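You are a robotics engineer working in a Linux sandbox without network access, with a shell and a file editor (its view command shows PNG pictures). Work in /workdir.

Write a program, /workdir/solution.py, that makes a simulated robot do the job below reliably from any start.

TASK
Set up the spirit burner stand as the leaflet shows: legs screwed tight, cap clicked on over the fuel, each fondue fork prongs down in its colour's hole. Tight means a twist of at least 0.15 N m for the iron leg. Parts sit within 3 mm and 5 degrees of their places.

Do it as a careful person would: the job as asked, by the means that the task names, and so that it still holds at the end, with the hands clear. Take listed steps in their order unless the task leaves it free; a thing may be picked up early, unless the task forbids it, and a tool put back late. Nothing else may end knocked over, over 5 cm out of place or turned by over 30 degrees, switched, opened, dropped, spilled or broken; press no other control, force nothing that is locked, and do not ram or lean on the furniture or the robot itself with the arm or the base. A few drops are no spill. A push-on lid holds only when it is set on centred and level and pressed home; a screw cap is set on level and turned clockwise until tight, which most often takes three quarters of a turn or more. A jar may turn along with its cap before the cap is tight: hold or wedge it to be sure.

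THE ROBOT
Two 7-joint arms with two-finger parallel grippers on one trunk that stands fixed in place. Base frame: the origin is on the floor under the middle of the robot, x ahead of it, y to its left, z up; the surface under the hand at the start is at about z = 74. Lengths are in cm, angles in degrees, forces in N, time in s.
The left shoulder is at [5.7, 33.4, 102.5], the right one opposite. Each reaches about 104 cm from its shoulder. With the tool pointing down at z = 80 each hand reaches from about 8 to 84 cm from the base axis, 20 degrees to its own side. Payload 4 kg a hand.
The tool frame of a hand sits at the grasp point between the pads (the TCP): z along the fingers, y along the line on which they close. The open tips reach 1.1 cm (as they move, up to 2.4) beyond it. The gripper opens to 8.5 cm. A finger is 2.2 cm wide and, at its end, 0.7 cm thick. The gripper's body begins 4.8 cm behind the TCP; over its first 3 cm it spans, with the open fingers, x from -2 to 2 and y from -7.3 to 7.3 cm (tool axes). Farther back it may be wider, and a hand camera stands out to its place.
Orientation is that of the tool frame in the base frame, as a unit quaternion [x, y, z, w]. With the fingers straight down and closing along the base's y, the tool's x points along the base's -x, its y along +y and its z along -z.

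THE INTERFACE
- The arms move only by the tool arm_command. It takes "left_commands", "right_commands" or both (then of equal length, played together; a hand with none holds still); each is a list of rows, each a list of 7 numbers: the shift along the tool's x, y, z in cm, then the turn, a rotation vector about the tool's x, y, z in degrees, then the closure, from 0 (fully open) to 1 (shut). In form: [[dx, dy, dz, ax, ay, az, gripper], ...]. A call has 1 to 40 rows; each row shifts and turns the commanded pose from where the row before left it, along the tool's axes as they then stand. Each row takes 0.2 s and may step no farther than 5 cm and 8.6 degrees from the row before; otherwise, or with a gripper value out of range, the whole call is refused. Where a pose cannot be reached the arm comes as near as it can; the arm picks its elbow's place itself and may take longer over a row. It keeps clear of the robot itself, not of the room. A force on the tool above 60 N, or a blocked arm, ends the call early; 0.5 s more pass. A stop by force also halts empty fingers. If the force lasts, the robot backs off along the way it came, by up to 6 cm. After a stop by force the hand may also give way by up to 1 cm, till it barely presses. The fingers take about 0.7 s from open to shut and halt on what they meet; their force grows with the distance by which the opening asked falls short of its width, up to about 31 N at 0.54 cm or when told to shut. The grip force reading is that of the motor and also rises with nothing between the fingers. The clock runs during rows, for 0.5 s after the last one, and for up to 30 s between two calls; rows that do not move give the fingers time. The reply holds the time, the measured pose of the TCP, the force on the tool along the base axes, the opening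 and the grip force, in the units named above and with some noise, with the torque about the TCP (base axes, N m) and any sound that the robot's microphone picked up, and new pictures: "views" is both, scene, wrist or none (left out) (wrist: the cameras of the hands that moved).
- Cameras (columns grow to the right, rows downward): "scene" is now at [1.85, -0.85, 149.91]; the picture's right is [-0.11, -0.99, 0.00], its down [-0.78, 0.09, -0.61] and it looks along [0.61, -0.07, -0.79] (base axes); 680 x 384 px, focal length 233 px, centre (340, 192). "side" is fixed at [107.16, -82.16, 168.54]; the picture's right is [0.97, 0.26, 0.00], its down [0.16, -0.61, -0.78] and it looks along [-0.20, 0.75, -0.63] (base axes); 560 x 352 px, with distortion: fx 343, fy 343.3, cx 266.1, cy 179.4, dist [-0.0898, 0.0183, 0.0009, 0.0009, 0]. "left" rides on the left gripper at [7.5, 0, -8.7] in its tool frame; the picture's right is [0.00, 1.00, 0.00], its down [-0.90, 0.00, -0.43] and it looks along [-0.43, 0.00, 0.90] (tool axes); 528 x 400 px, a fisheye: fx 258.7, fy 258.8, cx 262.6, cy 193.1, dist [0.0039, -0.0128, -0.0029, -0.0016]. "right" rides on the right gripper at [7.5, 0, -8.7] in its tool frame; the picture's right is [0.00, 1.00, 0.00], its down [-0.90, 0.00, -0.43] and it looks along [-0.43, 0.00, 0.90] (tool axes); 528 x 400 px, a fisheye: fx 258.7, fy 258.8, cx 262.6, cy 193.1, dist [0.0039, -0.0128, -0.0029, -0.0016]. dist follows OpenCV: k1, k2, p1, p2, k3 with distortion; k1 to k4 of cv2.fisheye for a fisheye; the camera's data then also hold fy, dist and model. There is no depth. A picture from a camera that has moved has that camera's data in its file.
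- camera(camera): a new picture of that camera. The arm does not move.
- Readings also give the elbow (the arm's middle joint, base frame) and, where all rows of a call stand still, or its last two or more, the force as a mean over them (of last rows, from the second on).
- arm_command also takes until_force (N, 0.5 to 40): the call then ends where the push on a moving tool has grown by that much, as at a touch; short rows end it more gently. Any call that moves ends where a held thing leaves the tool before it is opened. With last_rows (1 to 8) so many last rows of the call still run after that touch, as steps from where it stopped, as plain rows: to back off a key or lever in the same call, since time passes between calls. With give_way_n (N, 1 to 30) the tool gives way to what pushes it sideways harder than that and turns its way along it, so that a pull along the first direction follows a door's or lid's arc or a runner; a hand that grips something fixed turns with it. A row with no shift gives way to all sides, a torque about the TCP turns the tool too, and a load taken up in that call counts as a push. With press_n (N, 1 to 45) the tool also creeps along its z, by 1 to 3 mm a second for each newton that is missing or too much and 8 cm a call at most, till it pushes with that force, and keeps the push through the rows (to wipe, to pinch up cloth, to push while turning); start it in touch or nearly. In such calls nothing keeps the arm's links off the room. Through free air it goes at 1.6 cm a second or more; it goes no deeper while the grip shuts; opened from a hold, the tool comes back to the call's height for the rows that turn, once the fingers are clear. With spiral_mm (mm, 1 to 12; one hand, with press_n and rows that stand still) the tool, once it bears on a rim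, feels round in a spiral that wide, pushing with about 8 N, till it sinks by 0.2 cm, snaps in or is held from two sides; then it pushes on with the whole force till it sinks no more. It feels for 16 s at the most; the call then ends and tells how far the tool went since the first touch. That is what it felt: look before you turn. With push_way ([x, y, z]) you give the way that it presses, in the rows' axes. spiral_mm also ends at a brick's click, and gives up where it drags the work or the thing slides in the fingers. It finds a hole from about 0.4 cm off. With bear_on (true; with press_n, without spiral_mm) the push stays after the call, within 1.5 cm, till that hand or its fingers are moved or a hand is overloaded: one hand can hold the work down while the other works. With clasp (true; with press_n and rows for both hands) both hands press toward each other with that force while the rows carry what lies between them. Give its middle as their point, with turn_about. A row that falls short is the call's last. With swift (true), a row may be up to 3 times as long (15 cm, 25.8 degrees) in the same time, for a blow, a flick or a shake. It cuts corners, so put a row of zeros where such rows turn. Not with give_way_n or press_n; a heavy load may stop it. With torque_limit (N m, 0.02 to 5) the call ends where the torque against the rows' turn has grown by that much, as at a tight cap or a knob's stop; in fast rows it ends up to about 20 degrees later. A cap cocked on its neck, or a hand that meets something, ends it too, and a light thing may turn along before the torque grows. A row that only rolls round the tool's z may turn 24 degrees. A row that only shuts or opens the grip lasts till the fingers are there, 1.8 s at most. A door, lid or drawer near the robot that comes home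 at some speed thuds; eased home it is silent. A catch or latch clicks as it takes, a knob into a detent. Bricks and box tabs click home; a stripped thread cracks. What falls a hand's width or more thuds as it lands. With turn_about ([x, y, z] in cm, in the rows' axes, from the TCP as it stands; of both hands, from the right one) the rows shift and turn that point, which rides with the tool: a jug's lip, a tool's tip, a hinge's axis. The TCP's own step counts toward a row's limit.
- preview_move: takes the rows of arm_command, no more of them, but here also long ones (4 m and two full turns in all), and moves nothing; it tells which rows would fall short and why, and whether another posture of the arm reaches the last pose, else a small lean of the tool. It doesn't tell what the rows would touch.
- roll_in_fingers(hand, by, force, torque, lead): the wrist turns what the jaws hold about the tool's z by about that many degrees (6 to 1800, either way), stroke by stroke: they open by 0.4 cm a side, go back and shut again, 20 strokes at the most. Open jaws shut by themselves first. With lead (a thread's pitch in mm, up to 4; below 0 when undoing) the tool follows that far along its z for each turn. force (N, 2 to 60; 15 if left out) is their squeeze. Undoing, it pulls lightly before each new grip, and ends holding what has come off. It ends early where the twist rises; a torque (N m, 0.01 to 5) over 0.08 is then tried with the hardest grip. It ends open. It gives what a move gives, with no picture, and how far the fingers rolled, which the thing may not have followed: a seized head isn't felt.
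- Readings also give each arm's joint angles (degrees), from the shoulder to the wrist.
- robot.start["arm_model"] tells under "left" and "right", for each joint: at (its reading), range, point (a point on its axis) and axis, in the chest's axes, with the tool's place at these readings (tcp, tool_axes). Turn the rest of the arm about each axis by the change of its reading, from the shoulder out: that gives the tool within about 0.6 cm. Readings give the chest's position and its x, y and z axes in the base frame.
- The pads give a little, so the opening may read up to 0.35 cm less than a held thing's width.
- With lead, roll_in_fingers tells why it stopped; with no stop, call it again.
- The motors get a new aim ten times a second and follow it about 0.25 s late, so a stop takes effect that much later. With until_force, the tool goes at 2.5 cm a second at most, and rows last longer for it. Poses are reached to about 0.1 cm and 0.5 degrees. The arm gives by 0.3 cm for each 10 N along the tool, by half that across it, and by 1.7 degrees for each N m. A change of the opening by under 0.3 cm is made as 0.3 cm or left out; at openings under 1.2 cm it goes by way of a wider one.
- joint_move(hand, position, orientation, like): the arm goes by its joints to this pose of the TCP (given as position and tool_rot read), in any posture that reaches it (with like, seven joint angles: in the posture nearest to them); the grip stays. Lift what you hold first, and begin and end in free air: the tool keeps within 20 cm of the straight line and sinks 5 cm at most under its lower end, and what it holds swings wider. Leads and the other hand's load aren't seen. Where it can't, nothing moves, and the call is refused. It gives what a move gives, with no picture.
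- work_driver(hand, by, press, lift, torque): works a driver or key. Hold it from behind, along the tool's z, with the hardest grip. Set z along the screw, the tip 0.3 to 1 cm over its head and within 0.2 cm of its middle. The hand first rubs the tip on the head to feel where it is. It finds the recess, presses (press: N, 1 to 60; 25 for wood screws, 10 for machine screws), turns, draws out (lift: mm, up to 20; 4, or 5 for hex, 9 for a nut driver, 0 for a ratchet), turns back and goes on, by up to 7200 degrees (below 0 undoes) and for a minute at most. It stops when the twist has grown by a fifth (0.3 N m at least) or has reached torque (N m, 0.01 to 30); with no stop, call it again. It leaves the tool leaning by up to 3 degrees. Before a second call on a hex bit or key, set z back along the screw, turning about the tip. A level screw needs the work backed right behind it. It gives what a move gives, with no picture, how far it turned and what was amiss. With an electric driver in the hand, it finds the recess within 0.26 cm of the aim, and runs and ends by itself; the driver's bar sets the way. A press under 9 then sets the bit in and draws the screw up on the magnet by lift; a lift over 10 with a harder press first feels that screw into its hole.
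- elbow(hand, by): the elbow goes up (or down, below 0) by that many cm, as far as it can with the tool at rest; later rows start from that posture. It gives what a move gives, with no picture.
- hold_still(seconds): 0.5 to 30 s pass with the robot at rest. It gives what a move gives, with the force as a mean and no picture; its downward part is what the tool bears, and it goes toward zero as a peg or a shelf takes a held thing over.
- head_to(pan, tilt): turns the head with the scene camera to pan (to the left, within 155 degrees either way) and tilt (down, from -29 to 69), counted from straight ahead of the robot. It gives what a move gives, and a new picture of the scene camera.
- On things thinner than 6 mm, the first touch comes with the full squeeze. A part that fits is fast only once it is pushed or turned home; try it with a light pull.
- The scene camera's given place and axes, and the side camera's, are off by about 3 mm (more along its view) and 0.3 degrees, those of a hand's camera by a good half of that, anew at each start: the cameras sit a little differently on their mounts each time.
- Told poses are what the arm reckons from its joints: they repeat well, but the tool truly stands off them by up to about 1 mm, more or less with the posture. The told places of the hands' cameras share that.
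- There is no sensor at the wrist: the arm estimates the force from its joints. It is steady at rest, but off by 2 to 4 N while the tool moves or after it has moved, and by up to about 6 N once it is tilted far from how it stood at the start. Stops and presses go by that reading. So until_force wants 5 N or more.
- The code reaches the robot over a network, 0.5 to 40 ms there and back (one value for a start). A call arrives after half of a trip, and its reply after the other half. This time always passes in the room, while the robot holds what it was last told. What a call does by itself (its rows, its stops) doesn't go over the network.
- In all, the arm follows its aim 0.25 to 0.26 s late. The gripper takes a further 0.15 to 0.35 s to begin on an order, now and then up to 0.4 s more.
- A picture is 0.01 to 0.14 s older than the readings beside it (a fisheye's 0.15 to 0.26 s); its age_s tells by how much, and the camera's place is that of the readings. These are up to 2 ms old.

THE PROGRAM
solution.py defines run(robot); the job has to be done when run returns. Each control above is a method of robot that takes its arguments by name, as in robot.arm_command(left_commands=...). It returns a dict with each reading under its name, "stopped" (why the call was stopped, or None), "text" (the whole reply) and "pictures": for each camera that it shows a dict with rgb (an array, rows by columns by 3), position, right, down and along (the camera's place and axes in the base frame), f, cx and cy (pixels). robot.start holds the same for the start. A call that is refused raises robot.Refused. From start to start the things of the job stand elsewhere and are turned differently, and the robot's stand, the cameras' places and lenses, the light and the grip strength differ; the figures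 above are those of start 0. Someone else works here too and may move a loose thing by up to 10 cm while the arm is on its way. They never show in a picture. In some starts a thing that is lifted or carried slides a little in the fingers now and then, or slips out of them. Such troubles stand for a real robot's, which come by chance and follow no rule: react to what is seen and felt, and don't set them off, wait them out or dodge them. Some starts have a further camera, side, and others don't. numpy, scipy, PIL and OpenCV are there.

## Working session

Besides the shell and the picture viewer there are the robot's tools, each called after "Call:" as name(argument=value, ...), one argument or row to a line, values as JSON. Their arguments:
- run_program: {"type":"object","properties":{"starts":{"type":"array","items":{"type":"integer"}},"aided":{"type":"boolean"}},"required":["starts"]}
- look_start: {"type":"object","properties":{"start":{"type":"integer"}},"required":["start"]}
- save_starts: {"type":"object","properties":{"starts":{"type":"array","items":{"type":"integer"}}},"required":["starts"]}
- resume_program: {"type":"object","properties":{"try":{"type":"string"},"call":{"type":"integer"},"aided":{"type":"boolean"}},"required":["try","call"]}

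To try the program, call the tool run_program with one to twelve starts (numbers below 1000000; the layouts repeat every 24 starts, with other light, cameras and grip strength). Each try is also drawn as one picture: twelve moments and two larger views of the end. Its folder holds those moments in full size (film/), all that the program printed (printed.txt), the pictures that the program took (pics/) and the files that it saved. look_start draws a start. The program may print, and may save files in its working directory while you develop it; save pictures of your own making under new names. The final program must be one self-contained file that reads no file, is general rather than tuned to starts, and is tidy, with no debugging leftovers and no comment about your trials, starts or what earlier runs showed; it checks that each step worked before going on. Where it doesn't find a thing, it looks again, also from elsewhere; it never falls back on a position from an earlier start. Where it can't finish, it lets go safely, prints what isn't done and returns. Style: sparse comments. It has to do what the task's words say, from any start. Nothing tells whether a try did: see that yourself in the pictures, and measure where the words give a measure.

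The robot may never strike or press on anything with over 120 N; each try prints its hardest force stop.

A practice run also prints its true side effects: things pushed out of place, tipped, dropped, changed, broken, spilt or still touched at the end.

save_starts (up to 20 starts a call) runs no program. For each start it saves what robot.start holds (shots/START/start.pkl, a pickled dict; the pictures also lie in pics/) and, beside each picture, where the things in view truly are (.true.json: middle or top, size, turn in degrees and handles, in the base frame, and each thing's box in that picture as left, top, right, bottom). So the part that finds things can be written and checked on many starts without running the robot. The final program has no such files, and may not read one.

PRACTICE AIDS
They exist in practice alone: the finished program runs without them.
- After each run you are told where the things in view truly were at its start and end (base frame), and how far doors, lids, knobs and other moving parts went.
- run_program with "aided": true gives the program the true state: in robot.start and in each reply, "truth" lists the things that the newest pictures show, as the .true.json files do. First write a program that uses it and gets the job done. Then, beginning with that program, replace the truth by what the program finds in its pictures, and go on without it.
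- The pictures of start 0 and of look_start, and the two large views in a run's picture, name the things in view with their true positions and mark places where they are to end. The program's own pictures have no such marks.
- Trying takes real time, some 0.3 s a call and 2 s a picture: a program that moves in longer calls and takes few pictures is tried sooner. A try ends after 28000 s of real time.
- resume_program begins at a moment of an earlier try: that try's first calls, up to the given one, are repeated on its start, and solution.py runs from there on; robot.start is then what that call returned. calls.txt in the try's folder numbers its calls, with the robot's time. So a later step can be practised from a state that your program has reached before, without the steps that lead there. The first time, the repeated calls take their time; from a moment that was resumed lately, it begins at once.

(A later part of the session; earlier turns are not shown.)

View /workdir/runs/070_start265/film.png

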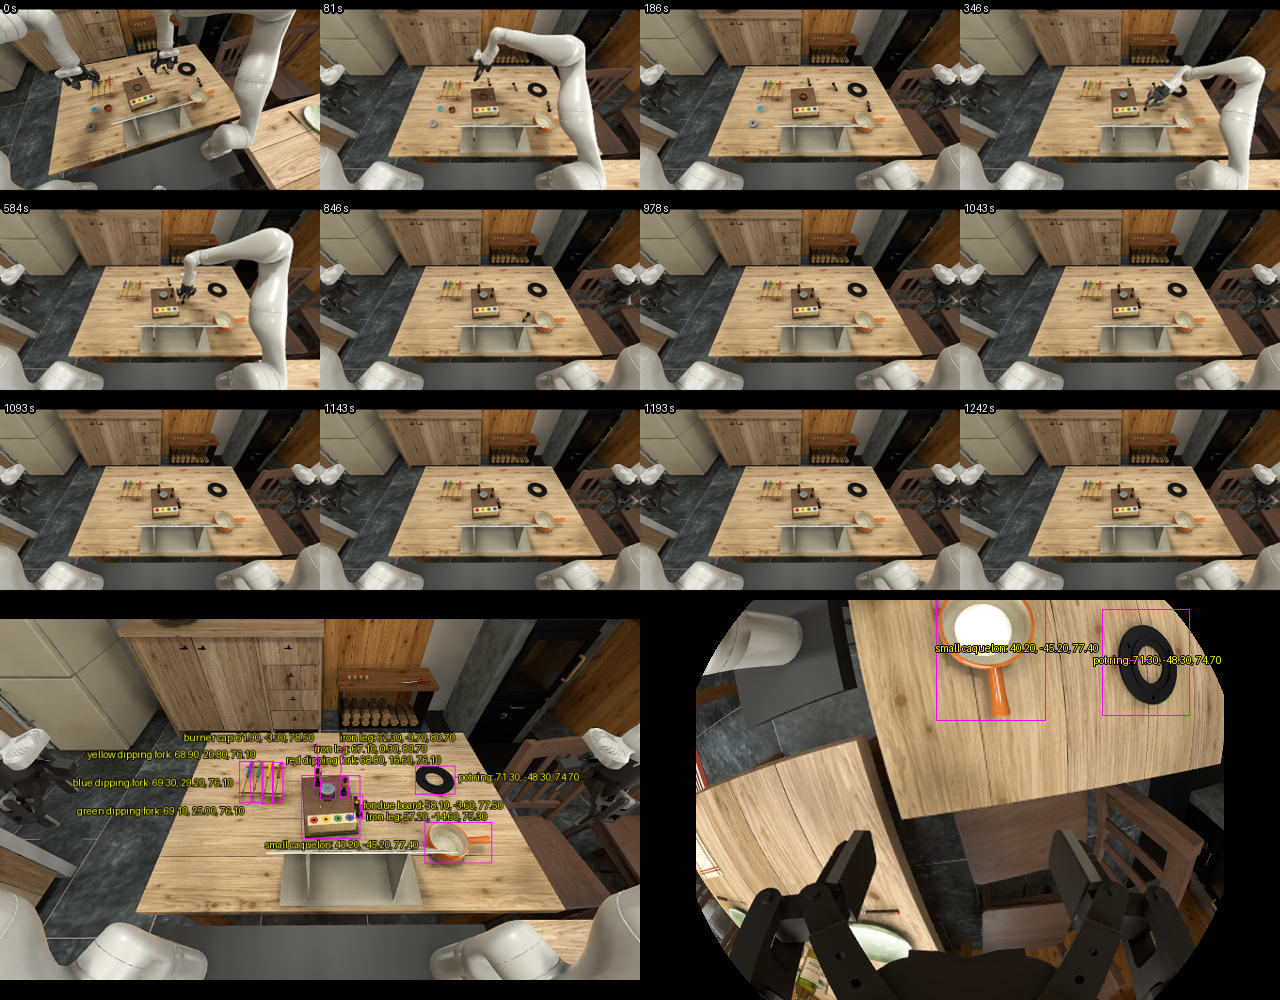

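```bash
cd /workdir && cat src/i_choice.py
```

```text
HOVER, LIFT = 8.0, 4.0
HANDY = vec(54, 0, TABLE)


def distinct(poses):
    """The different poses, and which of them each given one is."""
    keys = np.round([np.r_[pose.p * 5, pose.R.ravel() * 20] + 0.317 for pose in poses])
    _, first, which = np.unique(keys, axis=0, return_index=True, return_inverse=True)
    return [poses[i] for i in first], which.ravel()


def aimed_at(point, distance, yaw, tilt):
    """The tool pose whose camera sees the point from that far."""
    R = tool_axes(yaw, tilt)
    return Pose(point - R @ (MOUNT @ (distance * unit([0, -0.1, 1]))), R)


class Transfer:
    """An arm, its hold and grip on the part, the goal, the postures above both ends and a way between them."""
    drop, way, lift = 0.0, (), (LIFT * UP,)

    def __init__(self, cost, arm, hold, grip, goal, above_part, above_goal):
        self.cost, self.arm, self.hold, self.grip, self.goal = cost, arm, hold, grip, goal
        self.above_part, self.above_goal = above_part, above_goal

    @property
    def height(self):
        return max(self.arm.planner.pose(q).p[2] for q in self.way) - TABLE

    def distance(self, other):
        return joint_distance(self.above_part, other.above_part) + joint_distance(self.above_goal, other.above_goal)


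class Goal:
    """Poses for a part, the height from which it is lowered there, and whether the hand twirls it."""

    def __init__(self, poses, rise=LIFT, twirl=False, costs=0.0):
        self.poses, self.rise, self.twirl, self.costs = poses, rise, twirl, np.reshape(costs, (-1, 1))


class Chooser:
    """Chooses arms, grips, viewpoints and free spots."""

    def __init__(self, world, arms):
        self.world, self.arms = world, arms

    def rate(self, arm, poses, grips, run, hands, skip, near):
        tools, which = distinct([pose @ grip for pose in poses for grip in grips])
        others = arm.other.spheres(arm.other.planner.parked)
        cost, joints = arm.planner.postures([run(tool) for tool in tools], hands, others, near, skip)
        return cost[which].reshape(len(poses), -1), joints[which].reshape(len(poses), -1, 7)

    def skipped(self, part):
        if part is self.world.board:
            return [Board.plate, Board.seat]
        return [part, self.world.rest] if isinstance(part, Fork) else [part]

    def grip_costs(self, part, hold):
        """Grips like those that have failed cost more."""
        return hold.costs + [sum(norm(grip.twist_to(bad)) < 25 for bad in part.spoilt) ** 2 / 2 for grip in hold.grips]

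    def way_out(self, part):
        """The shifts by which a part is lifted; a broad one that has fallen is first drawn clear of the legs."""
        if not (isinstance(part, Broad) and part.upset):
            return Transfer.lift
        skin = part.pose @ part.skin
        rises = np.linspace(1, max(LIFT, STAND_TOP + 2 - skin[:, 2].min()), 12)[:, None] * UP
        asides = np.concatenate([around(0.8 * step, 0, 1 + 6 * step) for step in range(4)])
        gaps = self.world.room(skin + (asides[:, None] + rises)[:, :, None], 0.0, [part], 1.2)
        aside = asides[np.argmax(gaps.min(1) + gaps.mean(1) - norm(asides) / 8)]
        return aside / 2 + rises[0] / 2, aside + rises[0], aside + rises[-1]

    def picks(self, arm, part, poses, hold, lift=Transfer.lift):
        """The cost of taking the part from each pose by each grip, and the posture above it."""
        jaws, shut = hand_spheres(hold.gape), hand_spheres(hold.width)
        cost, joints = self.rate(arm, poses, hold.grips,
                                 lambda tool: [tool.back(HOVER), tool.back(3), tool, *(tool + shift for shift in lift)],
                                 [(jaws, 0.8), *[(jaws, 0.2)] * 2, *[(shut, 0.2)] * len(lift)],
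                                 self.skipped(part), arm.joints)
        return cost + self.grip_costs(part, hold), joints

    def puts(self, arm, part, goal, hold, grips, near):
        """The cost of setting the part down in each pose by each grip, and the posture above it."""
        jaws = low = hand_spheres(min(hold.width + part.play, hold.gape))
        if goal.twirl:
            low = np.concatenate([np.c_[jaws[:, :3] @ turn(UP, a), jaws[:, 3]] for a in range(0, 360, 30)])
        cost, joints = self.rate(arm, goal.poses, grips,
                                 lambda tool: [tool + goal.rise * UP, tool, tool.back(HOVER - 2)],
                                 [(jaws, 0.6), (low, 0.15), (jaws, 0.3)], [part], near)
        return cost + goal.costs, joints

    def transfer(self, part, goal, fine):
        """The best way to take the part to the goal, or None."""
        plans, lift = [], self.way_out(part)
        for arm, hold in itertools.product(self.arms, part.holds(part.pose, fine)):
            (first,), (starts,) = self.picks(arm, part, [part.pose], hold, lift)
            first = first + 0.7 * (not arm.other.is_parked)
            good = [i for i in np.argsort(first)[:max(24, 1500 // len(goal.poses))] if np.isfinite(first[i])]
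            if not good:
                continue
            second, ends = self.puts(arm, part, goal, hold, [hold.grips[i] for i in good], starts[good[0]])
            flips = starts[good, 5] * ends[..., 5] < 0
            total = first[good] + second + joint_distance(starts[good], ends) / 120 + 2 * flips
            plans += [Transfer(total[i, j], arm, hold, hold.grips[good[j]], goal.poses[i], starts[good[j]], ends[i, j])
                      for i, j in np.argwhere(np.isfinite(total))]
        for _ in range(4):
            if not plans:
                break
            plan = min(plans, key=lambda plan: plan.cost)
            arm, plan.lift = plan.arm, lift
            lifted = arm.planner.like(part.pose @ plan.grip + lift[-1], plan.above_part)
            load, others = Load(part, plan.grip.inverse(), plan.hold), arm.other.spheres(arm.other.planner.parked)
            plan.way = Roadmap(arm.planner, lifted, plan.above_goal, plan.hold.width, load, others).route(arm.rng)
            if plan.way:
                return plan
            plans = [other for other in plans if other.arm is not arm or other.distance(plan) > 50]
        return None

    def regrip(self, part):
        """The best way to take hold of a part where it is, or None."""
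        plans = []
        for arm, hold in itertools.product(self.arms, part.holds(part.pose, True)):
            (costs,), (joints,) = self.picks(arm, part, [part.pose], hold)
            plans += [Transfer(cost + 0.7 * (not arm.other.is_parked), arm, hold, grip, part.pose, above, above)
                      for cost, grip, above in zip(costs, hold.grips, joints) if np.isfinite(cost)]
        return min(plans, key=lambda plan: plan.cost, default=None)

    def onward(self, part, poses, goal):
        """The cost of going on from each pose to the goal; with no goal, that of a fine hold alone."""
        level = [lying(pose.p, bearing(pose.z)) if pose.z[2] < 0.7 else pose for pose in poses]
        (hold,), totals = part.holds(level[0], True), []
        for arm in self.arms:
            ends = self.puts(arm, part, goal, hold, hold.grips, arm.planner.parked)[0].min(0) if goal else 0
            totals.append((self.picks(arm, part, level, hold)[0] + ends).min(1))
        return np.min(totals, 0)

    def spots(self, part, stances, keep_out=None):
        """Sets of free poses on the table, the handiest first."""
        world = self.world
        spots = lattice(np.arange(34, 78, 3.0), np.arange(-45, 46, 3.0), [TABLE])
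        spots = spots[world.room(spots[:, None] + UP, 0.0, [part]) >= 4]
        rank = norm((spots - HANDY) * [1.5, 1, 1]) + 0.5 * norm(spots - part.centre)
        rank += sum(30 * (norm(spots - place) < 10) for place in world.cluttered)
        while len(spots) and np.isfinite(rank.min()):
            spot = spots[np.argmin(rank)]
            rank[np.argmin(rank)] = np.inf
            poses = stances(spot)
            points = np.array([pose @ part.skin for pose in poses])
            free = world.room(points, 0.0, [part]) > 2.5
            free &= world.on_table(points, 4)
            if world.rest.pose is not None:
                # Its place is known only roughly.
                free &= Rest.solids[0].distance(world.rest.pose, points).min(-1) > 5
            if keep_out is not None:
                free &= keep_out(points) > 2.5
            if free.any():
                rank[norm(spots - spot) < 5] = np.inf
                yield [pose for pose, good in zip(poses, free) if good]

    def staging(self, part, stances, fine, goal=None, keep_out=None):
        """The best way to take the part to a free spot from which the goal is in reach, or None."""
        if not any(np.isfinite(self.picks(arm, part, [part.pose], hold, self.way_out(part))[0]).any()
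                   for arm in self.arms for hold in part.holds(part.pose, fine)):
            return None
        found = []
        for poses in itertools.islice(self.spots(part, stances, keep_out), 30):
            costs = self.onward(part, poses, goal)
            good = np.flatnonzero(np.isfinite(costs))
            plan = self.transfer(part, Goal([poses[i] for i in good], costs=costs[good]), fine) if len(good) else None
            found += [plan] if plan else []
            if len(found) == 3:
                break
        return min(found, key=lambda plan: plan.cost + plan.height / 8, default=None)

    def way_down(self, arm):
        """A way to lay the held part on a free spot, as low as the fingers allow, or None."""
        part, hold, grip = arm.load.part, arm.load.hold, arm.load.in_tool.inverse()
        spots = list(itertools.islice(self.spots(part, lambda spot: part.laid(spot) + part.stood(spot)), 15))
        for drop, poses in itertools.product((0, 0.6, 1.2), spots):
            costs, ends = self.puts(arm, part, Goal([pose + drop * UP for pose in poses]), hold, [grip], arm.joints)
            if np.isfinite(costs.min()):
                plan = Transfer(costs.min(), arm, hold, grip, poses[np.argmin(costs)], None, ends[np.argmin(costs), 0])
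                plan.drop = drop
                return plan
        return None

    def stretch(self, board_pose):
        """How far an arm must stretch to turn a leg on the farthest stud."""
        wrists = board_pose @ Board.studs + 45 * UP
        return np.min([norm(wrists - arm.planner.chain.points[1]) for arm in self.arms], 0).max()

    def board_sweep(self, shift):
        """A measure of how near sets of points are to the board's way."""
        poses = [self.world.board.pose + part * shift for part in np.linspace(0, 1, 9)]
        return lambda points: np.min([Board.plate.distance(pose, points * [1, 1, 0] + (TABLE + 1) * UP).min(-1)
                                      for pose in poses], 0)

    def board_shift(self):
        """The handiest shift that brings all studs within reach, and the parts in its way."""
        world, options = self.world, []
        loose = [thing for thing in world.known([world.board]) if thing.home is None]
        for length, way in itertools.product(range(2, 25), range(100, 261, 10)):
            shift = length * heading(way)
            edge = (world.board.pose + shift) @ world.board.skin
            if self.stretch(world.board.pose + shift) < 71 and (edge[:, :2] > world.low + 1).all():
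                gap = self.board_sweep(shift)
                hit = [thing for thing in loose if gap(thing.pose @ thing.skin) < 1.2]
                if all(isinstance(thing, Part) for thing in hit):
                    options.append((length + 8 * len(hit), shift, hit))
        if not options:
            raise Failed("there is no room to bring the board nearer")
        return min(options, key=lambda option: option[0])[1:]

    def drag(self, shift):
        """The best way to take the board by its seat and slide it."""
        board, options = self.world.board, []
        (hold,) = board.holds(board.pose, False)
        jaws = hand_spheres(hold.gape)
        for arm in self.arms:
            (costs,), (joints,) = self.rate(
                arm, [board.pose], hold.grips,
                lambda tool: [tool.back(HOVER), tool, tool + shift, tool.back(HOVER) + shift],
                [(jaws, 0.5)] * 4, self.skipped(board), arm.joints)
            costs = costs + self.grip_costs(board, hold)
            best = np.argmin(costs)
            options.append(Transfer(costs[best], arm, hold, hold.grips[best], board.pose + shift, joints[best], None))
        plan = min(options, key=lambda option: option.cost)
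        if not np.isfinite(plan.cost):
            raise Failed("no hand reaches the board")
        return plan

    def viewpoint(self, thing, used):
        """An arm and a posture for a close look at the thing, away from the eyes used before."""
        point = thing.pose @ thing.pivot
        tools = [aimed_at(point, 19 + 0.6 * thing.radius, yaw, tilt)
                 for yaw in range(0, 360, 30) for tilt in (-25, -5, 15, 35)]
        eyes = np.array([tool @ MOUNT.p for tool in tools])
        skin = thing.pose @ thing.skin[::max(1, len(thing.skin) // 30)] + 0.3 * UP
        costs = np.array([abs(between(eye - point, UP) - thing.slant) / 20
                          + 5 * (1 - self.world.in_sight(skin, eye, [thing]).mean())
                          + sum(4 * np.exp(-norm(eye - other) / 8) for other in used) for eye in eyes])
        if thing is self.world.pot:
            # The fingers would hide its handle.
            costs += [2 * (between(tool.R[:, 0], thing.pose.R[:, 0]) > 100) for tool in tools]
        if isinstance(thing, Fork) and not thing.stands:
            # Across the picture it shows whichever way it points.
            costs += [2 * abs(tool.R[:, 0] @ thing.pose.z) for tool in tools]
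        return self.best_posture(tools, costs)

    def best_posture(self, tools, costs):
        options, hands = [], [(hand_spheres(8.5), 2.5)]
        for arm in self.arms:
            (cost,), (joints,) = self.rate(arm, [HERE], tools, lambda tool: [tool], hands, (), arm.joints)
            cost = cost + costs + 0.7 * (not arm.other.is_parked)
            options.append((cost.min(), arm, joints[np.argmin(cost)]))
        cost, arm, joints = min(options, key=lambda option: option[0])
        return (arm, joints) if np.isfinite(cost) else (None, None)
```

```bash
cd /workdir && cat src/l_job.py
```

```text
class Step:
    """A part and its place on the anchor.

    It is lowered from rise, can first meet something at entry and is in when under leeway, all above that place.
    """

    def __init__(self, part, anchor, place, rise, entry, leeway, finish=None):
        self.part, self.anchor, self.place, self.finish = part, anchor, place, finish
        self.rise, self.entry, self.leeway = rise, entry, leeway
        self.finished, self.regrips = False, 0

    @property
    def pose(self):
        return self.anchor.pose @ self.place

    def goal(self):
        poses = self.part.places(self.pose)
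        # Seen along their row, the forks hide each other.
        hidden = [isinstance(self.part, Fork) and abs(wrap(pose.yaw - self.anchor.pose.yaw - 90, 180)) < 20
                  for pose in poses]
        return Goal(poses, self.rise, isinstance(self.part, Leg), 2.0 * np.array(hidden))

    def is_met(self, extra_height=0.0):
        """Whether the part, as last seen, is in its place."""
        part, off = self.part, self.pose.inverse() @ self.part.pose
        return (norm(off.p[:2]) < part.tolerance and -part.tolerance - 0.1 < off.p[2] < part.tolerance + extra_height
                and between(off.z, UP) < 10 and abs(wrap(off.yaw, part.symmetry)) < 4.5)


class Job:
    def __init__(self, robot):
        self.link, self.world = Link(robot), World()
        self.arms = left, right = [Arm(hand, self.link, self.world) for hand in HANDS]
        left.other, right.other = right, left
        self.sight, self.chooser = Sight(self.world, self.arms), Chooser(self.world, self.arms)
        self.finder = Finder(self.link, self.world, self.arms, self.sight, self.chooser)
        self.handler = Handler(self.world, self.sight, self.chooser)
        world, board = self.world, self.world.board
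        self.steps = [Step(world.cup, board, flat(2 * UP), 9, 0.7, 0.4),
                      Step(world.tin, world.cup, flat(0.4 * UP), 9, 2.0, 1.1),
                      Step(world.cap, world.cup, flat(1.4 * UP), 9, 1.8, 0.4, self.click),
                      *(Step(leg, board, flat(stud), 5.5, 0.8, 0.58, self.screw)
                        for leg, stud in zip(world.legs, Board.studs)),
                      Step(world.ring, board, flat(10.5 * UP), 4.5, 0.9, 0.45),
                      Step(world.pot, world.ring, flat(0.82 * UP), 4.5, 0.8, 0.4),
                      *(Step(fork, board, flat(Board.holes[fork.colour] - 5 * UP), 8, 5, 2.0, self.prop)
                        for fork in world.forks)]

    def run(self):
        tasks = [("look over the table", self.begin),
                 *((f"fit the {step.part.name}", lambda step=step: self.fit(step)) for step in self.steps),
                 ("check the stand", self.review)]
        for number, (name, task) in enumerate(tasks):
            if not self.insist(task):
                print("Not done:", "; ".join(name for name, _ in tasks[number:]))
                break
        self.insist(self.stand_clear)

    def insist(self, task, attempts=14):
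        for _ in range(attempts):
            try:
                task()
                return True
            except Exception as trouble:
                print(f"{self.link.readings['clock']:.0f} s: {trouble}")
                self.recover()
        return False

    def recover(self):
        for arm in self.arms:
            try:
                if arm.load and not arm.load.fast:
                    self.handler.put_aside(arm)
                elif not arm.is_parked:
                    arm.release(min(arm.opening + 1.5, 8.5))
                    arm.line(arm.pose.back(5), 1.5, until_force=12)
            except Exception as trouble:
                print(trouble)

    def stand_clear(self):
        for arm in self.arms:
            arm.park()

    def begin(self):
        for arm in self.arms:
            if not arm.is_parked:
                arm.line(Pose(at_height(arm.pose.p, 107), arm.pose.R))
                arm.look()
        view = self.finder.head_view()
        for arm in self.arms:
            arm.look()
        self.sight.find_table(view)
        self.finder.find_leaflet()

    def fetch_board(self):
        """Slides the board nearer if a hand could not turn a leg on every stud."""
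        world, chooser = self.world, self.chooser
        for _ in range(8):
            self.finder.find(world.board)
            if chooser.stretch(world.board.pose) < 72.2 or all(leg.home for leg in world.legs):
                return
            shift, in_the_way = chooser.board_shift()
            if not in_the_way:
                self.handler.drag(chooser.drag(shift))
                continue
            part = in_the_way[0]
            plan = chooser.staging(part, part.laid, False, keep_out=chooser.board_sweep(shift))
            if not plan:
                raise Failed(f"the {part.name} cannot be moved out of the board's way")
            self.handler.move(part, plan)
        raise Failed("the board does not come within reach")

    def way_to(self, step):
        """A transfer that takes the part to its place, after moving it to where that can be done."""
        part, chooser = step.part, self.chooser
        for _ in range(7):
            self.finder.find(part)
            goal, is_fork = step.goal(), isinstance(part, Fork)
            lies = not is_fork and part.pose.z[2] < 0.7
            plan = None if lies else chooser.transfer(part, goal, True)
            if plan:
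                return plan
            plan = chooser.staging(part, part.laid if is_fork else part.stood, lies, goal)
            plan = plan or lies and chooser.staging(part, part.laid, False)
            if plan:
                self.handler.move(part, plan)
            elif not self.make_room(part, step.pose.p):
                break
        part.sure = False
        raise Failed(f"no way is found to bring the {part.name} to its place")

    def make_room(self, part, place):
        """Moves away the loose part that is nearest to this one or to its place; tells whether it could."""
        def gap(points):
            return np.minimum(norm((points - part.centre)[..., :2]), norm((points - place)[..., :2])).min(-1) - 13

        loose = [other for other in self.world.known([part]) if isinstance(other, Part) and other.home is None]
        for other in sorted(loose, key=lambda other: gap(other.pose @ other.skin)):
            plan = gap(other.pose @ other.skin) < 0 and self.chooser.staging(other, other.laid, False, keep_out=gap)
            if plan:
                self.handler.move(other, plan)
                return True
        return False

    def fit(self, step):
        part, world, handler = step.part, self.world, self.handler
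        self.finder.refresh()
        self.fetch_board()
        if part is world.pot:
            step.place = flat(step.place.p, world.board.pose.yaw + 230 - world.ring.pose.yaw)
        part.hints += [step.pose] * step.finished
        self.finder.find(part)
        if (step.finished or not isinstance(part, (Cap, Leg))) and step.is_met():
            return self.fasten(step)
        step.finished, on_stud = False, isinstance(part, Leg) and step.is_met(step.leeway)
        plan = self.way_to(step)
        arm, step.place = plan.arm, step.anchor.pose.inverse() @ plan.goal
        if on_stud:
            handler.take(part, plan)
        else:
            handler.pick(part, plan)
            self.check_hold(arm.load)
            arm.travel(plan.above_goal, plan.way)
            self.link.sounds.clear()
            self.insert(arm, step)
        if step.finish:
            step.finish(arm)
        step.finished = True
        handler.let_go(arm)
        if isinstance(part, Fork):
            self.straighten(step)
        else:
            self.verify(step, arm.look())

    def check_hold(self, load):
        if isinstance(load.part, Leg) and load.slide > 1.1:
            raise Failed(f"the {load.part.name} has slid too far to be screwed in")

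    def insert(self, arm, step):
        part, handler = step.part, self.handler
        for beyond in (0, 0, 0.2, -0.2):
            self.aim(arm, step)
            height = handler.lower(arm, step.pose + beyond * unit(np.cross(arm.pose.R[:, 1], UP)), step.entry)
            if isinstance(part, Leg):
                # The top of the stud may have pushed it up in the fingers.
                handler.check_load(arm, arm.look())
                height = max(height, part.pose.p[2] - step.pose.p[2])
            if -0.5 < height < step.leeway:
                return
            if 0 < height < step.entry + 0.5 and not isinstance(part, Fork):
                handler.feel(arm)
                # A leg is not drawn back: if it has caught the thread, it would lift the board.
                if isinstance(part, Leg) or part.pose.p[2] - step.pose.p[2] < step.leeway:
                    return
            arm.line(arm.pose + (step.pose.p[2] + step.rise - part.pose.p[2]) * UP)
        raise Failed(f"the {part.name} does not go into its place")

    def aim(self, arm, step):
        """Measures the held part and its place, from above it and again from close over it."""
        world, part, anchor, views = self.world, step.part, step.anchor, []
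        for height in (None, step.entry + 1.0):
            if height is not None:
                self.handler.bring_to(arm, step.pose + height * UP)
            view = arm.look()
            self.handler.check_load(arm, view)
            self.check_hold(arm.load)
            for solid in part.solids:
                view.hide(part.pose @ solid.skin())
            views.append(view)
            if not self.follow_board(views, [part]):
                world.board.sure = False
                if not self.sight.locate(world.board, view):
                    raise Failed("the board is not where it was")
                views = [view]
            if anchor is not world.board:
                expected = world.board.pose @ anchor.home
                fit = self.sight.fit(anchor, views, expected, [0.06, 0.06, 0, 0, 0, 0], (2.5, 2), skip=[part])
                anchor.pose = fit.pose if fit.score > 0.5 else anchor.pose

    def follow_board(self, views, skip=()):
        """Corrects the board's pose, which should not have changed much; false if it is plainly not there."""
        board = self.world.board
        fit = self.sight.fit(board, views, board.pose, [0.3, 0.3, 0, 0, 0, 1], (10, *NARROW), skip=skip)
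        if fit.score > 0.5:
            self.world.put(board, fit.pose)
        return fit.score > 0.5 or fit.count < 40

    def fasten(self, step):
        """From now on the part goes along with the board."""
        part = step.part
        part.pose = part.pose if isinstance(part, (Pot, Fork)) else step.pose
        part.home = self.world.board.pose.inverse() @ part.pose

    def verify(self, step, view=None):
        """Checks by sight that the part has stayed in its place; returns the view that shows it."""
        part, used = step.part, []
        for _ in range(4):
            part.pose, part.home = step.pose, None
            if view is None:
                arm, joints = self.chooser.viewpoint(part, used)
                if arm is None:
                    break
                view = self.finder.view_from(arm, joints)
            if self.follow_board([view]):
                part.pose = step.pose
                if self.sight.locate(part, view, 0) and step.is_met():
                    self.fasten(step)
                    return view
            used.append(view.pose.p)
            view = None
        part.sure = self.world.board.sure = False
        raise Failed(f"the {part.name} is not seen in its place")

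    def review(self):
        """Looks at the parts that stand loose and rights them, in rounds, as righting one may disturb another."""
        view = None
        for step in self.steps * 3:
            if step.part.home is None:
                view = self.fit(step)
            elif isinstance(step.part, (Pot, Fork)):
                view = self.verify(step, view)
                if isinstance(step.part, Fork) and step.part.lean > 4.5:
                    view = self.straighten(step)

    def click(self, arm):
        for force in (32, 42):
            if "snap" not in " ".join(self.link.sounds):
                arm.rows(np.zeros((8, 6)), press_n=force)
        if "snap" not in " ".join(self.link.sounds):
            raise Failed("the cap does not click")
        arm.line(arm.pose + 0.05 * UP)

    def screw(self, arm):
        """Turns the leg till it is tight; between bouts the fingers go back to the middle of its collar."""
        arm.load.fast, height = True, self.world.board.pose.p[2] + Board.studs[0, 2] + Leg.collar + 1.5
        for bout in range(5):
            text = arm.call("roll_in_fingers", hand=arm.hand, by=1800, force=25, torque=0.22, lead=0.8)["text"]
            slip = re.search(r"at about ([\d.]+) N m", text)
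            if "rose to the torque" in text or bout > 1 and slip and float(slip[1]) > 0.165:
                return
            if arm.opening < Leg.width / 4:
                arm.load.part.dropped()
                raise Failed("the leg has come off its stud")
            if abs(arm.pose.p[2] - height) > 0.4:
                arm.grip(Leg.width + 0.8)
                arm.line(Pose(at_height(arm.pose.p, height), arm.pose.R), 0.5, until_force=9)
        raise Failed("the leg does not get tight")

    def prop(self, arm):
        """Brings the fork's points to the side of the hole on which it leans, so that it stays upright."""
        fork, pads = arm.load.part.pose, arm.load.in_tool.inverse() @ (1.7 * UP)
        aside = 0.046 * pads[2] * unit(np.cross(arm.pose.R[:, 1], UP))
        for shift in (0.4 * UP, aside + 0.4 * UP, aside + 0.05 * UP):
            self.handler.bring_to(arm, fork + shift)

    def straighten(self, step):
        """Measures the fork's lean and, while that is too much, takes it by its handle and props it anew."""
        fork, handler = step.part, self.handler
        self.verify(step)
        while fork.lean > 4.3 and step.regrips < 4:
            plan = self.chooser.regrip(fork)
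            if not plan:
                return
            step.regrips += 1
            handler.take(fork, plan)
            handler.lower(plan.arm, step.pose, 0.1)
            self.prop(plan.arm)
            handler.let_go(plan.arm)
            self.verify(step)
```

```bash
cd /workdir && python mont.py v/a.png 2 1.0 runs/070_start265/pics/676_right.png runs/070_start265/pics/686_right.png runs/070_start265/pics/665_right.png runs/070_start265/pics/654_right.png; grep -n "class Leg" -A 95 src/e_parts.py
```

```text
395:class Leg(Part):
396-    solids = (drum(1.24, 0, 1.2), drum(0.56, 1.2, 5), drum(1.25, 5, 6.85), drum(0.7, 6.85, 8.5), drum(0.3, 8.5, 9.4))
397-    shape = Lathe((1.24, 0), (1.24, 0.95), (0.555, 1.57), (0.555, 4.98), (1.05, 4.98), (1.24, 5.2), (1.24, 6.6),
398-                  (1.0, 6.85), (0.555, 6.85), (0.7, 8.48), (0.31, 8.48), (0.31, 9.18), (0.1, 9.4))
399-    width, gape, collar, pivot, slant = 2.48, 4.8, 5.95, 4.7 * UP, 30
400-    looks = [Look([patch("brass", around(0.6, collar, 4))],
401-                  [patch("iron", lattice([0], [-0.7, 0, 0.7], [0.6])), patch("iron", lattice([0], [0], [2, 3, 4.1, 8])),
402-                   patch("ground", np.r_[lattice([0], [-2, 2], [2.6, 3.8, 9]), lattice([0], [0], [-1.8, 10.8])])],
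403-                  lying([0, 0, TABLE + 1.25], 0), (0, 0, collar)),
404-             Look([patch("brass", around(1, 6.4, 8)), patch("iron", around(0.8, 0.8, 6)),
405-                   patch("iron", lattice([0], [0], [2, 3, 4, 8, 8.7])), patch("ground", around(3.2, 0, 12))])]
406-    glint = Look([patch("brass", np.r_[around(1, 0), around(0.5, 0, 6)])], stance=flat([0, 0, TABLE + 4]), step=0.4)
407-
408-    def outline(self, eye):
409-        edges, behind = self.shape.outline(eye, DARK)
410-        brass, on_brass = (np.abs(z - 5.92) < 0.95 for z in (edges[:, 2], behind))
411-        edges[brass, 9:] = np.tile([0.2, 0, -1], 3)
412-        return edges[(behind < 0) | on_brass & ~brass]
413-
414-    def spun(self, pose):
415-        return pose.about(pose @ (self.collar * UP), turn(UP, 180))
416-
417-    def laid(self, spot):
418-        return [lying(spot + 1.25 * UP - 5 * heading(yaw), yaw) @ flat([0, 0, 0], roll)
419-                for yaw in range(0, 360, 30) for roll in (0, 24, -24)]
420-
421-    def holds(self, pose, fine):
422-        """A lying leg can also be taken by its stem, with the hand leaning across it."""
423-        if fine or pose.z[2] > 0.7:
424-            return super().holds(pose, fine)
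425-        pose = self.levelled(pose)
426-        stem, grasps = pose @ (3.3 * UP), []
427-        for roll, tilt, side in itertools.product((0, 14, -14, 21, -21, 27, -27, 31, -31), (0, 18, -18), (0, 180)):
428-            R = turn(pose.z, roll) @ tool_axes(bearing(pose.z) + side, tilt)
429-            beyond = (1.1 - np.abs(R[2, :2]) @ [1.1, 1.8]) / -R[2, 2]
430-            if beyond > -0.05:
431-                grasps.append((Pose(stem, R).back(finger_tip(1.1) - beyond), 1 + (roll / 15) ** 2 + abs(tilt) / 9))
432-        return [*super().holds(pose, fine), Hold(pose, 1.1, 2.1, grasps)]
433-
434-    def grasps(self, pose, fine):
435-        collar = pose @ (self.collar * UP)
436-        if pose.z[2] > 0.7:
437-            return [(Pose(collar, tool_axes(yaw, tilt)).back(1.4), abs(tilt) / 30)
438-                    for yaw in range(0, 360, 15) for tilt in ((0,) if fine else (0, 15, -15, 30, -30, 45, -45))]
439-        return lying_grasps(collar, bearing(pose.z), self.width, 1.1, fine)
440-
441-
442-class Fork(Part):
443-    """Its origin is between the points of the prongs, its z runs to the handle."""
444-    handle = Solid([-0.55, -0.55, 13], [0.55, 0.55, 22], bevel=0.1)
445-    solids = (handle, Solid([-0.2, -0.4, 0], [0.2, 0.4, 13]))
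446-    width, gape, play, tolerance = 1.1, 3.0, 1.1, 2.5
447-    pivot, sliding = 17.5 * UP, vec(0.06, 0.1, 0.8, 0.5, 0.5, 0.5)
448-
449-    def __init__(self, colour):
450-        super().__init__(colour + " fork")
451-        self.colour, self.has_fallen = colour, False
452-        beside = np.r_[lattice([0], [-1.5, 1.5], [14, 17.5, 21]), lattice([0], [0], [23.2])]
453-        self.looks = [Look([patch(colour, [0, 0, 17.5])],
454-                           [patch(colour, lattice([0], [0], np.linspace(13.4, 21.6, 9))), patch("ground", beside)],
455-                           lying([0, 0, TABLE + 0.55], 0), self.pivot, 180, 6, 0.5)]
456-
457-    def outline(self, eye):
458-        shaft = unhidden(wire(2.8 * UP, 12.6 * UP, 0.42, eye), eye, [self.handle])
459-        handle = self.handle.outline(eye, TINTS[self.colour], 0.25)
460-        ends = handle[np.abs(handle[:, 5]) < 0.5]
461-        return np.r_[handle, ends, ends, shaft]
462-
463-    def spun(self, pose, degrees=180):
464-        return pose.about(pose @ self.pivot, turn(pose.R[:, 0], degrees))
465-
466-    def shaft(self, pose, view):
467-        """How plainly a shaft shows at about its place."""
468-        def along(trial):
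469-            line = wire(3 * UP, 12 * UP, 0.42, trial.inverse() @ view.pose.p)
470-            *_, fall, seen = edge_profiles(view, line, trial, 2)
471-            return np.median(fall[seen], 0).max() if seen.sum() > 9 else 0
472-
473-        return max(along(self.spun(pose, off)) for off in range(-6, 7))
474-
475-    def turned_right(self, pose, view):
476-        """The lying pose or its reverse: as the fork is known to point or, if it is not, as its steel shows."""
477-        def plain(trial):
478-            # A seam in the table passes for a shaft, but not for prongs.
479-            return np.tanh(10 * self.shaft(trial, view)) + max(self.prongs(trial, view)[1], 0.25)
480-
481-        known = self.sure and not self.stands
482-        return max((pose, self.spun(pose)), key=lambda trial: trial.z @ self.pose.z if known else plain(trial))
483-
484-    def in_view(self, pose, view):
485-        return view.sees(view.project(pose @ [[0, 0, -0.3], [0, 0, 2.3]])).all()
486-
487-    def is_reversed(self, pose, view):
488-        return self.in_view(pose, view) and self.prongs(pose, view)[1] + 3 * self.shaft(pose, view) < 0.5
489-
490-    def prongs(self, pose, view):
```

View /workdir/v/a.png

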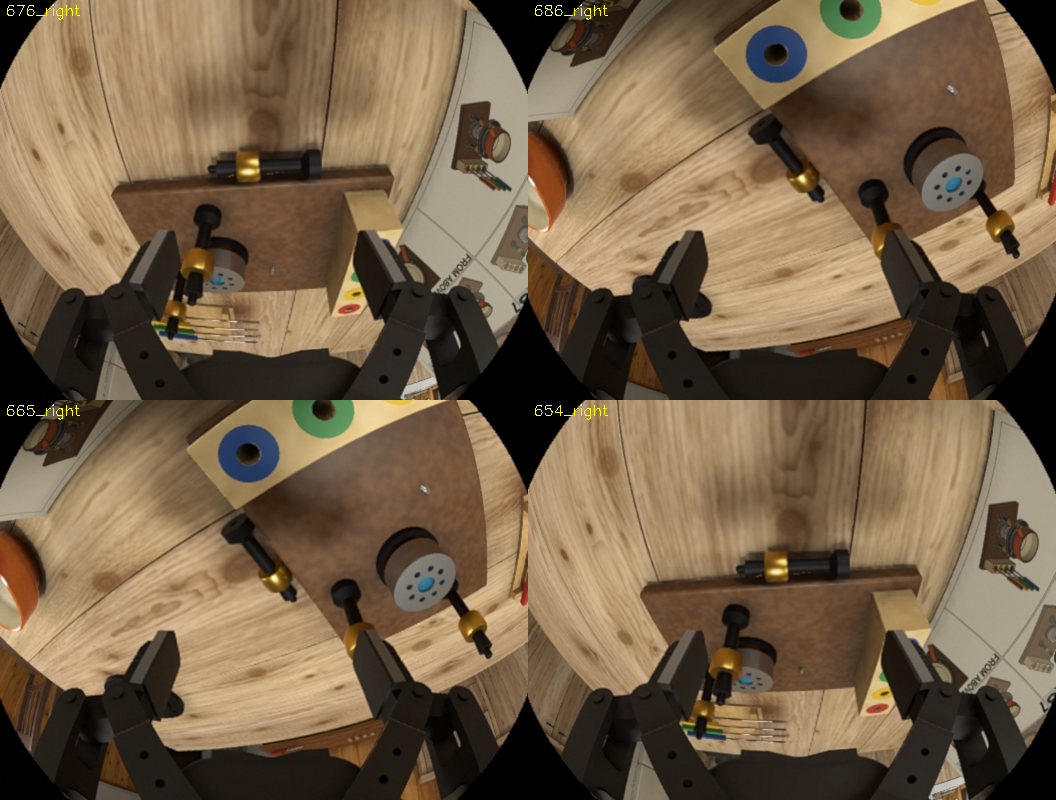

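```bash
cd /workdir && cat src/k_handler.py; sed -n 1,110p src/e_parts.py
```

```text
class Handler:
    """Picks parts up, carries them and sets them down."""

    def __init__(self, world, sight, chooser):
        self.world, self.sight, self.chooser = world, sight, chooser

    def reach_for(self, part, plan):
        """Brings the open fingers around the part, looking on the way if it is loose."""
        arm = plan.arm
        arm.other.park()
        arm.grip(plan.hold.gape)
        arm.travel(plan.above_part)
        planned, jaws = part.pose @ plan.grip, hand_spheres(plan.hold.gape)
        for distance in (3.5, 0.0, None):
            found = part.home or self.sight.locate(part, arm.look(), 0 if distance is None else 13)
            if not found and distance is not None:
                part.sure = False
                raise Failed(f"the {part.name} is not where it was")
            tool = part.pose @ plan.grip
            room = arm.planner.hand_room(tool.p[None], tool.R[None], jaws, self.chooser.skipped(part))[0][0]
            if norm(tool.p - planned.p) > 0.4 + 0.4 * (distance or 0) or norm(tool.twist_to(planned)) > 8 or room < 0:
                raise Failed(f"the {part.name} has moved")
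            planned = tool
            if distance is not None and arm.line(tool.back(distance), 0.8, until_force=9):
                part.sure = False
                raise Failed(f"the fingers met something at the {part.name}")
        arm.settle(planned)

    def grasp(self, part, plan):
        arm = plan.arm
        part.spoilt.append(plan.grip)
        self.reach_for(part, plan)
        arm.grip(0)
        if abs(arm.opening - plan.hold.width) > 0.4 or arm.opening < 0.18:
            part.sure = False
            raise Failed(f"the fingers missed the {part.name}")
        part.spoilt.pop()

    def take(self, part, plan):
        self.grasp(part, plan)
        part.upset &= bool(part.pose.z[2] < 0.7)
        part.home, plan.arm.load = None, Load(part, plan.grip.inverse(), plan.hold)

    def pick(self, part, plan):
        arm = plan.arm
        self.take(part, plan)
        start = arm.pose
        caught = any(arm.line(start + shift, 1.0, until_force=15) for shift in plan.lift)
        view = arm.look()
        self.check_load(arm, view)
        if caught:
            raise Failed(f"the {part.name} is caught on something")
        if isinstance(part, Fork) and part.is_reversed(part.pose, view):
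            arm.load.in_tool = part.spun(arm.load.in_tool)
            raise Failed(f"the {part.name} is held the wrong way round")

    def check_load(self, arm, view):
        """Measures how the part lies in the fingers, where it slides mostly downward, a fork lengthwise."""
        load = arm.load
        part, before, across = load.part, view.tool @ load.in_tool, view.tool.R[:, 1]
        level = unit(np.cross(across, -UP))
        axes = before.R if isinstance(part, Fork) else np.c_[level, across, np.cross(level, across)]
        pads = Pose(view.tool.back(0.8 - finger_tip(arm.opening)).p, axes)
        before = part.trued(before, view, pads)
        fit = self.sight.fit(part, [view], before, part.steady, NARROW, pads)
        for drop in (0, 0.8, 1.6, 3.2, -0.8, -1.6) if fit.score < 0.85 else ():
            slid = self.sight.fit(part, [view], before + drop * pads.z, part.sliding, WIDE, pads)
            fit = slid if slid.score > fit.score + 0.12 else fit
            if fit.score > 0.7:
                break
        seen = part.trued(fit.pose if fit.score > 0.4 else before, view, pads)
        load.in_tool = view.tool.inverse() @ seen
        part.pose = arm.pose @ load.in_tool

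    def bring_to(self, arm, pose):
        """Moves the held part straight to this pose, stopping at a touch."""
        return arm.line(pose @ arm.load.in_tool.inverse(), 1.0, until_force=9)

    def lower(self, arm, pose, entry):
        """Lowers the held part till it bears on something; returns how far above the pose that is."""
        tool, above = pose @ arm.load.in_tool.inverse(), (entry + 0.3) * UP
        if not (self.bring_to(arm, pose + above) or arm.settle(tool + above)):
            arm.line(tool + -0.6 * UP, 0.14, until_force=6)
        return arm.load.part.pose.p[2] - pose.p[2]

    def feel(self, arm):
        """Feels round for the seat."""
        down = arm.pose.R.T @ -UP
        arm.rows(np.zeros((8, 6)), press_n=7, spiral_mm=3, push_way=down.tolist())

    def let_go(self, arm):
        load = arm.load
        arm.release(min(load.hold.width + load.part.play, load.hold.gape))
        arm.line(arm.pose.back(HOVER - 2), 1.5)

    def set_down(self, plan):
        arm, part = plan.arm, plan.arm.load.part
        arm.travel(plan.above_goal, plan.way)
        self.check_load(arm, arm.look())
        if self.lower(arm, plan.goal + plan.drop * UP, 0.3) > 0.8:
            self.world.cluttered.append(part.centre)
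            raise Failed(f"the {part.name} met something on the way down")
        self.let_go(arm)
        part.pose = plan.goal
        part.sure = self.sight.locate(part, arm.look())

    def move(self, part, plan):
        """Takes the part to a place on the table."""
        self.pick(part, plan)
        self.set_down(plan)

    def put_aside(self, arm):
        """Lays the held part on a free spot or, failing that, on whatever is under it."""
        part = arm.load.part
        arm.line(arm.pose + 5 * UP, 1.0, until_force=12)
        self.check_load(arm, arm.look())
        plan = self.chooser.way_down(arm)
        try:
            if plan:
                self.set_down(plan)
        finally:
            if arm.load:
                arm.line(Pose(at_height(arm.pose.p, TABLE), arm.pose.R), 0.4, until_force=6)
                self.let_go(arm)
                part.dropped()

    def drag(self, plan):
        arm, board = plan.arm, self.world.board
        shift = plan.goal.p - board.pose.p
        self.grasp(board, plan)
        start = arm.pose
        arm.line(start + shift, 0.5, until_force=25)
        self.world.put(board, board.pose + (arm.pose.p - start.p) * [1, 1, 0])
        arm.grip(plan.hold.gape)
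        arm.line(arm.pose.back(HOVER), 1.5)
        board.sure = False
        self.sight.locate(board, arm.look())


STAND_TOP = TABLE + 11.4
BLUISH, REDDISH, ORANGE = vec(-1, 0, 1), vec(1, -1.25, 0), vec(1, -0.5, -1)
TINTS = {"red": vec(0.6, -1, 0), "yellow": vec(0.3, 0.4, -1), "green": vec(-1, 1, 0), "blue": vec(-1, 0, 1)}


def lying(p, yaw):
    return Pose(p, turn(UP, yaw) @ turn(Y, 90))


def pinch(point, yaw, tilt, width, floor):
    """The tool pose whose fingers close over the point and reach down to the floor height."""
    lean = np.sin(np.radians(tilt))
    tips = at_height(point, floor + 1.1 * abs(lean)) + 0.9 * lean * heading(yaw)
    return Pose(tips, tool_axes(yaw, tilt)).back(finger_tip(width))


def lying_grasps(point, yaw, width, depth, fine):
    """Grasps across a part whose top points to yaw; the fine ones lean so that it can be stood up."""
    return [(pinch(point, yaw + 180 * side, tilt * (2 * side - 1), width, point[2] - depth), abs(tilt - 40 * fine) / 30)
            for tilt in ((45, 35, 25) if fine else range(-45, 46, 15)) for side in (0, 1)]


class Hold:
    """Grips, in a part's frame, on a place of this width; the fingers open to gape around it."""

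    def __init__(self, pose, width, gape, grasps):
        self.width, self.gape = width, gape
        self.grips = [pose.inverse() @ tool for tool, _ in grasps]
        self.costs = np.array([cost for _, cost in grasps])


class Thing:
    """Something on the table. Its origin is the middle of its foot; symmetry is a turn that leaves it the same."""
    solids, looks, symmetry = (), (), 360
    pivot, slant, slack = vec(0, 0, 0), 8, vec(0.8, 0.8, 0, 0, 0, 6)

    def __init__(self, name):
        self.name, self.pose, self.home = name, None, None
        self.sure, self.upset = False, False
        self.hints, self.refuted, self.spoilt = [], [], []
        self.skin = np.concatenate([solid.skin() for solid in self.solids])
        self.middle = (self.skin.min(0) + self.skin.max(0)) / 2
        self.radius = norm(self.skin - self.middle).max()

    @property
    def centre(self):
        return self.pose @ self.middle

    def look_for(self, pose):
        return min(self.looks, key=lambda look: abs(look.stance.z[2] - pose.z[2]))

    def alike(self, a, b):
        """Whether two roughly found poses agree."""
        look = self.look_for(a)
        pivot, level = look.stance.inverse() @ look.pivot, look.stance.R[0]
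        turned = wrap(bearing(a.R @ level) - bearing(b.R @ level), look.period)
        return norm(a @ pivot - b @ pivot) < 3 and abs(turned) < 20 and abs(a.z[2] - b.z[2]) < 0.5

    def is_at(self, pose):
        return self.pose is not None and self.alike(pose, self.pose)

    def turned_right(self, pose, view):
        return pose

    def nearest(self, pose):
        """The same place, unrolled if it lies, else turned as near to the known pose as the symmetry allows."""
        if abs(pose.z[2]) < 0.7:
            return Pose(pose.p, turn(UP, bearing(pose.z)) @ turn(Y, between(pose.z, UP)))
        return pose if self.pose.z[2] * np.sign(pose.z[2]) < 0.7 else self.turned_near(pose)

    def turned_near(self, pose):
        return pose @ flat([0, 0, 0], self.symmetry * round((pose.inverse() @ self.pose).yaw / self.symmetry))

    def holds(self, pose, fine):
        """A fine hold is one that serves to fit the part, any other only to move it."""
        pose = self.levelled(pose)
        return [Hold(pose, self.width, self.gape, self.grasps(pose, fine))]

    def levelled(self, pose):
        return pose.about(pose @ self.pivot, align(pose.z, pose.z * (UP if abs(pose.z[2]) > 0.7 else [1, 1, 0])))


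class Board(Thing):
    """Its origin lies under the burner's seat, its x points to the fork block."""
    plate = Solid([-9.93, -9.45, 0], [17.45, 9.45, 2], bevel=0.15)
    block = Solid([12.5, -8.2, 2], [16.5, 8.2, 7])
    seat = drum(3.05, 2, 2.7)
    studs = 6.4 * heading(vec(90, 210, 330)) + 2 * UP
    solids = (plate, block, seat, *(drum(0.235, 2, 2.8, stud[:2]) for stud in studs))
    holes = {colour: vec(14.5, 4 * i - 6, 7.05) for i, colour in enumerate(TINTS)}
    width, gape, play, pivot = 6.1, 8.4, 2.0, vec(5, 0, 2)
    discs = [patch(colour, around(0.8, 7, 6, hole[:2])) for colour, hole in holes.items()]
    border = [patch("cork", lattice([-9.1, -5, 0, 5], [-8.6, 8.6], [2])),
              patch("wood", np.r_[lattice([-9, -4, 1, 6], [-11.8, 11.8], [1]), lattice([-12.3], [-8, 0, 8], [1])])]
    looks = [Look([patch("cork", np.r_[around(4.5, 2), around(8.3, 2, 20)])], discs[2:] + border, turn=5, step=1.0),
             Look(discs[:1], discs[1:] + 3 * border[:1] + border[1:], pivot=holes["red"], turn=6)]

    def outline(self, eye):
        low = [self.plate.outline(eye, DARK, 1.0), self.seat.outline(eye, (DARK, BLUISH)),
               wall(circle(2.58, 2.7, (DARK, BLUISH), count=48, inward=True), 0.7, eye),
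               *(stud.outline(eye, (BRIGHT, BLUISH)) for stud in self.solids[3:])]
        discs = [circle(1.35, 7.05, TINTS[colour], hole[:2], 24) for colour, hole in self.holes.items()]
        holes = [circle(0.47, 7.05, DARK, hole[:2], 12) for hole in self.holes.values()]
        return np.concatenate([unhidden(np.concatenate(low), eye, [self.block]), *discs, *holes])

    def grasps(self, pose, fine):
        """On the seat, which is so low that leaning fingers must bite with their lower corners."""
        found = []
```

```bash
cd /workdir && cat runs/070_start260/printed.txt; cat runs/070_start261/printed.txt; awk '{ if ($0 ~ /8[45][0-9]\.[0-9]/) print substr($0,1,220) }' runs/070_start260/calls.txt | head -30; echo; head -5 runs/070_start261/calls.txt | cut -c1-200; cat mkres.py
```

```text
119 s: the burner cup has moved
814 s: the leg 3 has slid too far to be screwed in
858 s: the leg 3 is caught on something
1612 s: the blue fork slipped out of the fingers
325 s: the leg 1 is caught on something
551 s: the leg 2 slipped out of the fingers
448 841.2 s joint_move
449 843.4 s joint_move
450 844.4 s hold_still
451 844.4 s camera
452 846.8 s arm_command
453 847.9 s hold_still
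454 847.9 s camera
455 850.1 s arm_command
456 851.1 s hold_still
457 851.1 s camera
458 851.9 s arm_command
459 852.8 s arm_command
460 853.5 s arm_command
461 854.3 s arm_command
462 855.8 s arm_command
463 857.3 s arm_command
464 858.4 s hold_still
465 858.4 s camera

1 0.9 s arm_command
2 2.0 s hold_still
3 2.0 s camera
4 3.1 s arm_command
5 4.1 s hold_still
from vw import *
W=pickle.load(open('/tmp/w251.pkl','rb'));W.pop('leaflet')
W['pot ring']=(vec(47,17,95),np.eye(3))
m=json.loads(json.dumps(start(0)['arm_model'],default=lambda a:np.asarray(a).tolist()))
src=''.join(open(f).read() for f in sorted(glob.glob('src/[a-y]_*.py')))
log=open('dev_log.py').read().replace('        job.steps = job.steps[done:]\n','        job.steps = job.steps[done:]; job.world.ring.dropped()\n')
open('solution.py','w').write(src+'\n\nSTEPS = 8\nRESUME = '+repr(dict(world={k:(v[0].tolist(),v[1].tolist()) for k,v in W.items()},done=6,model=m))+'\n'+log)
```

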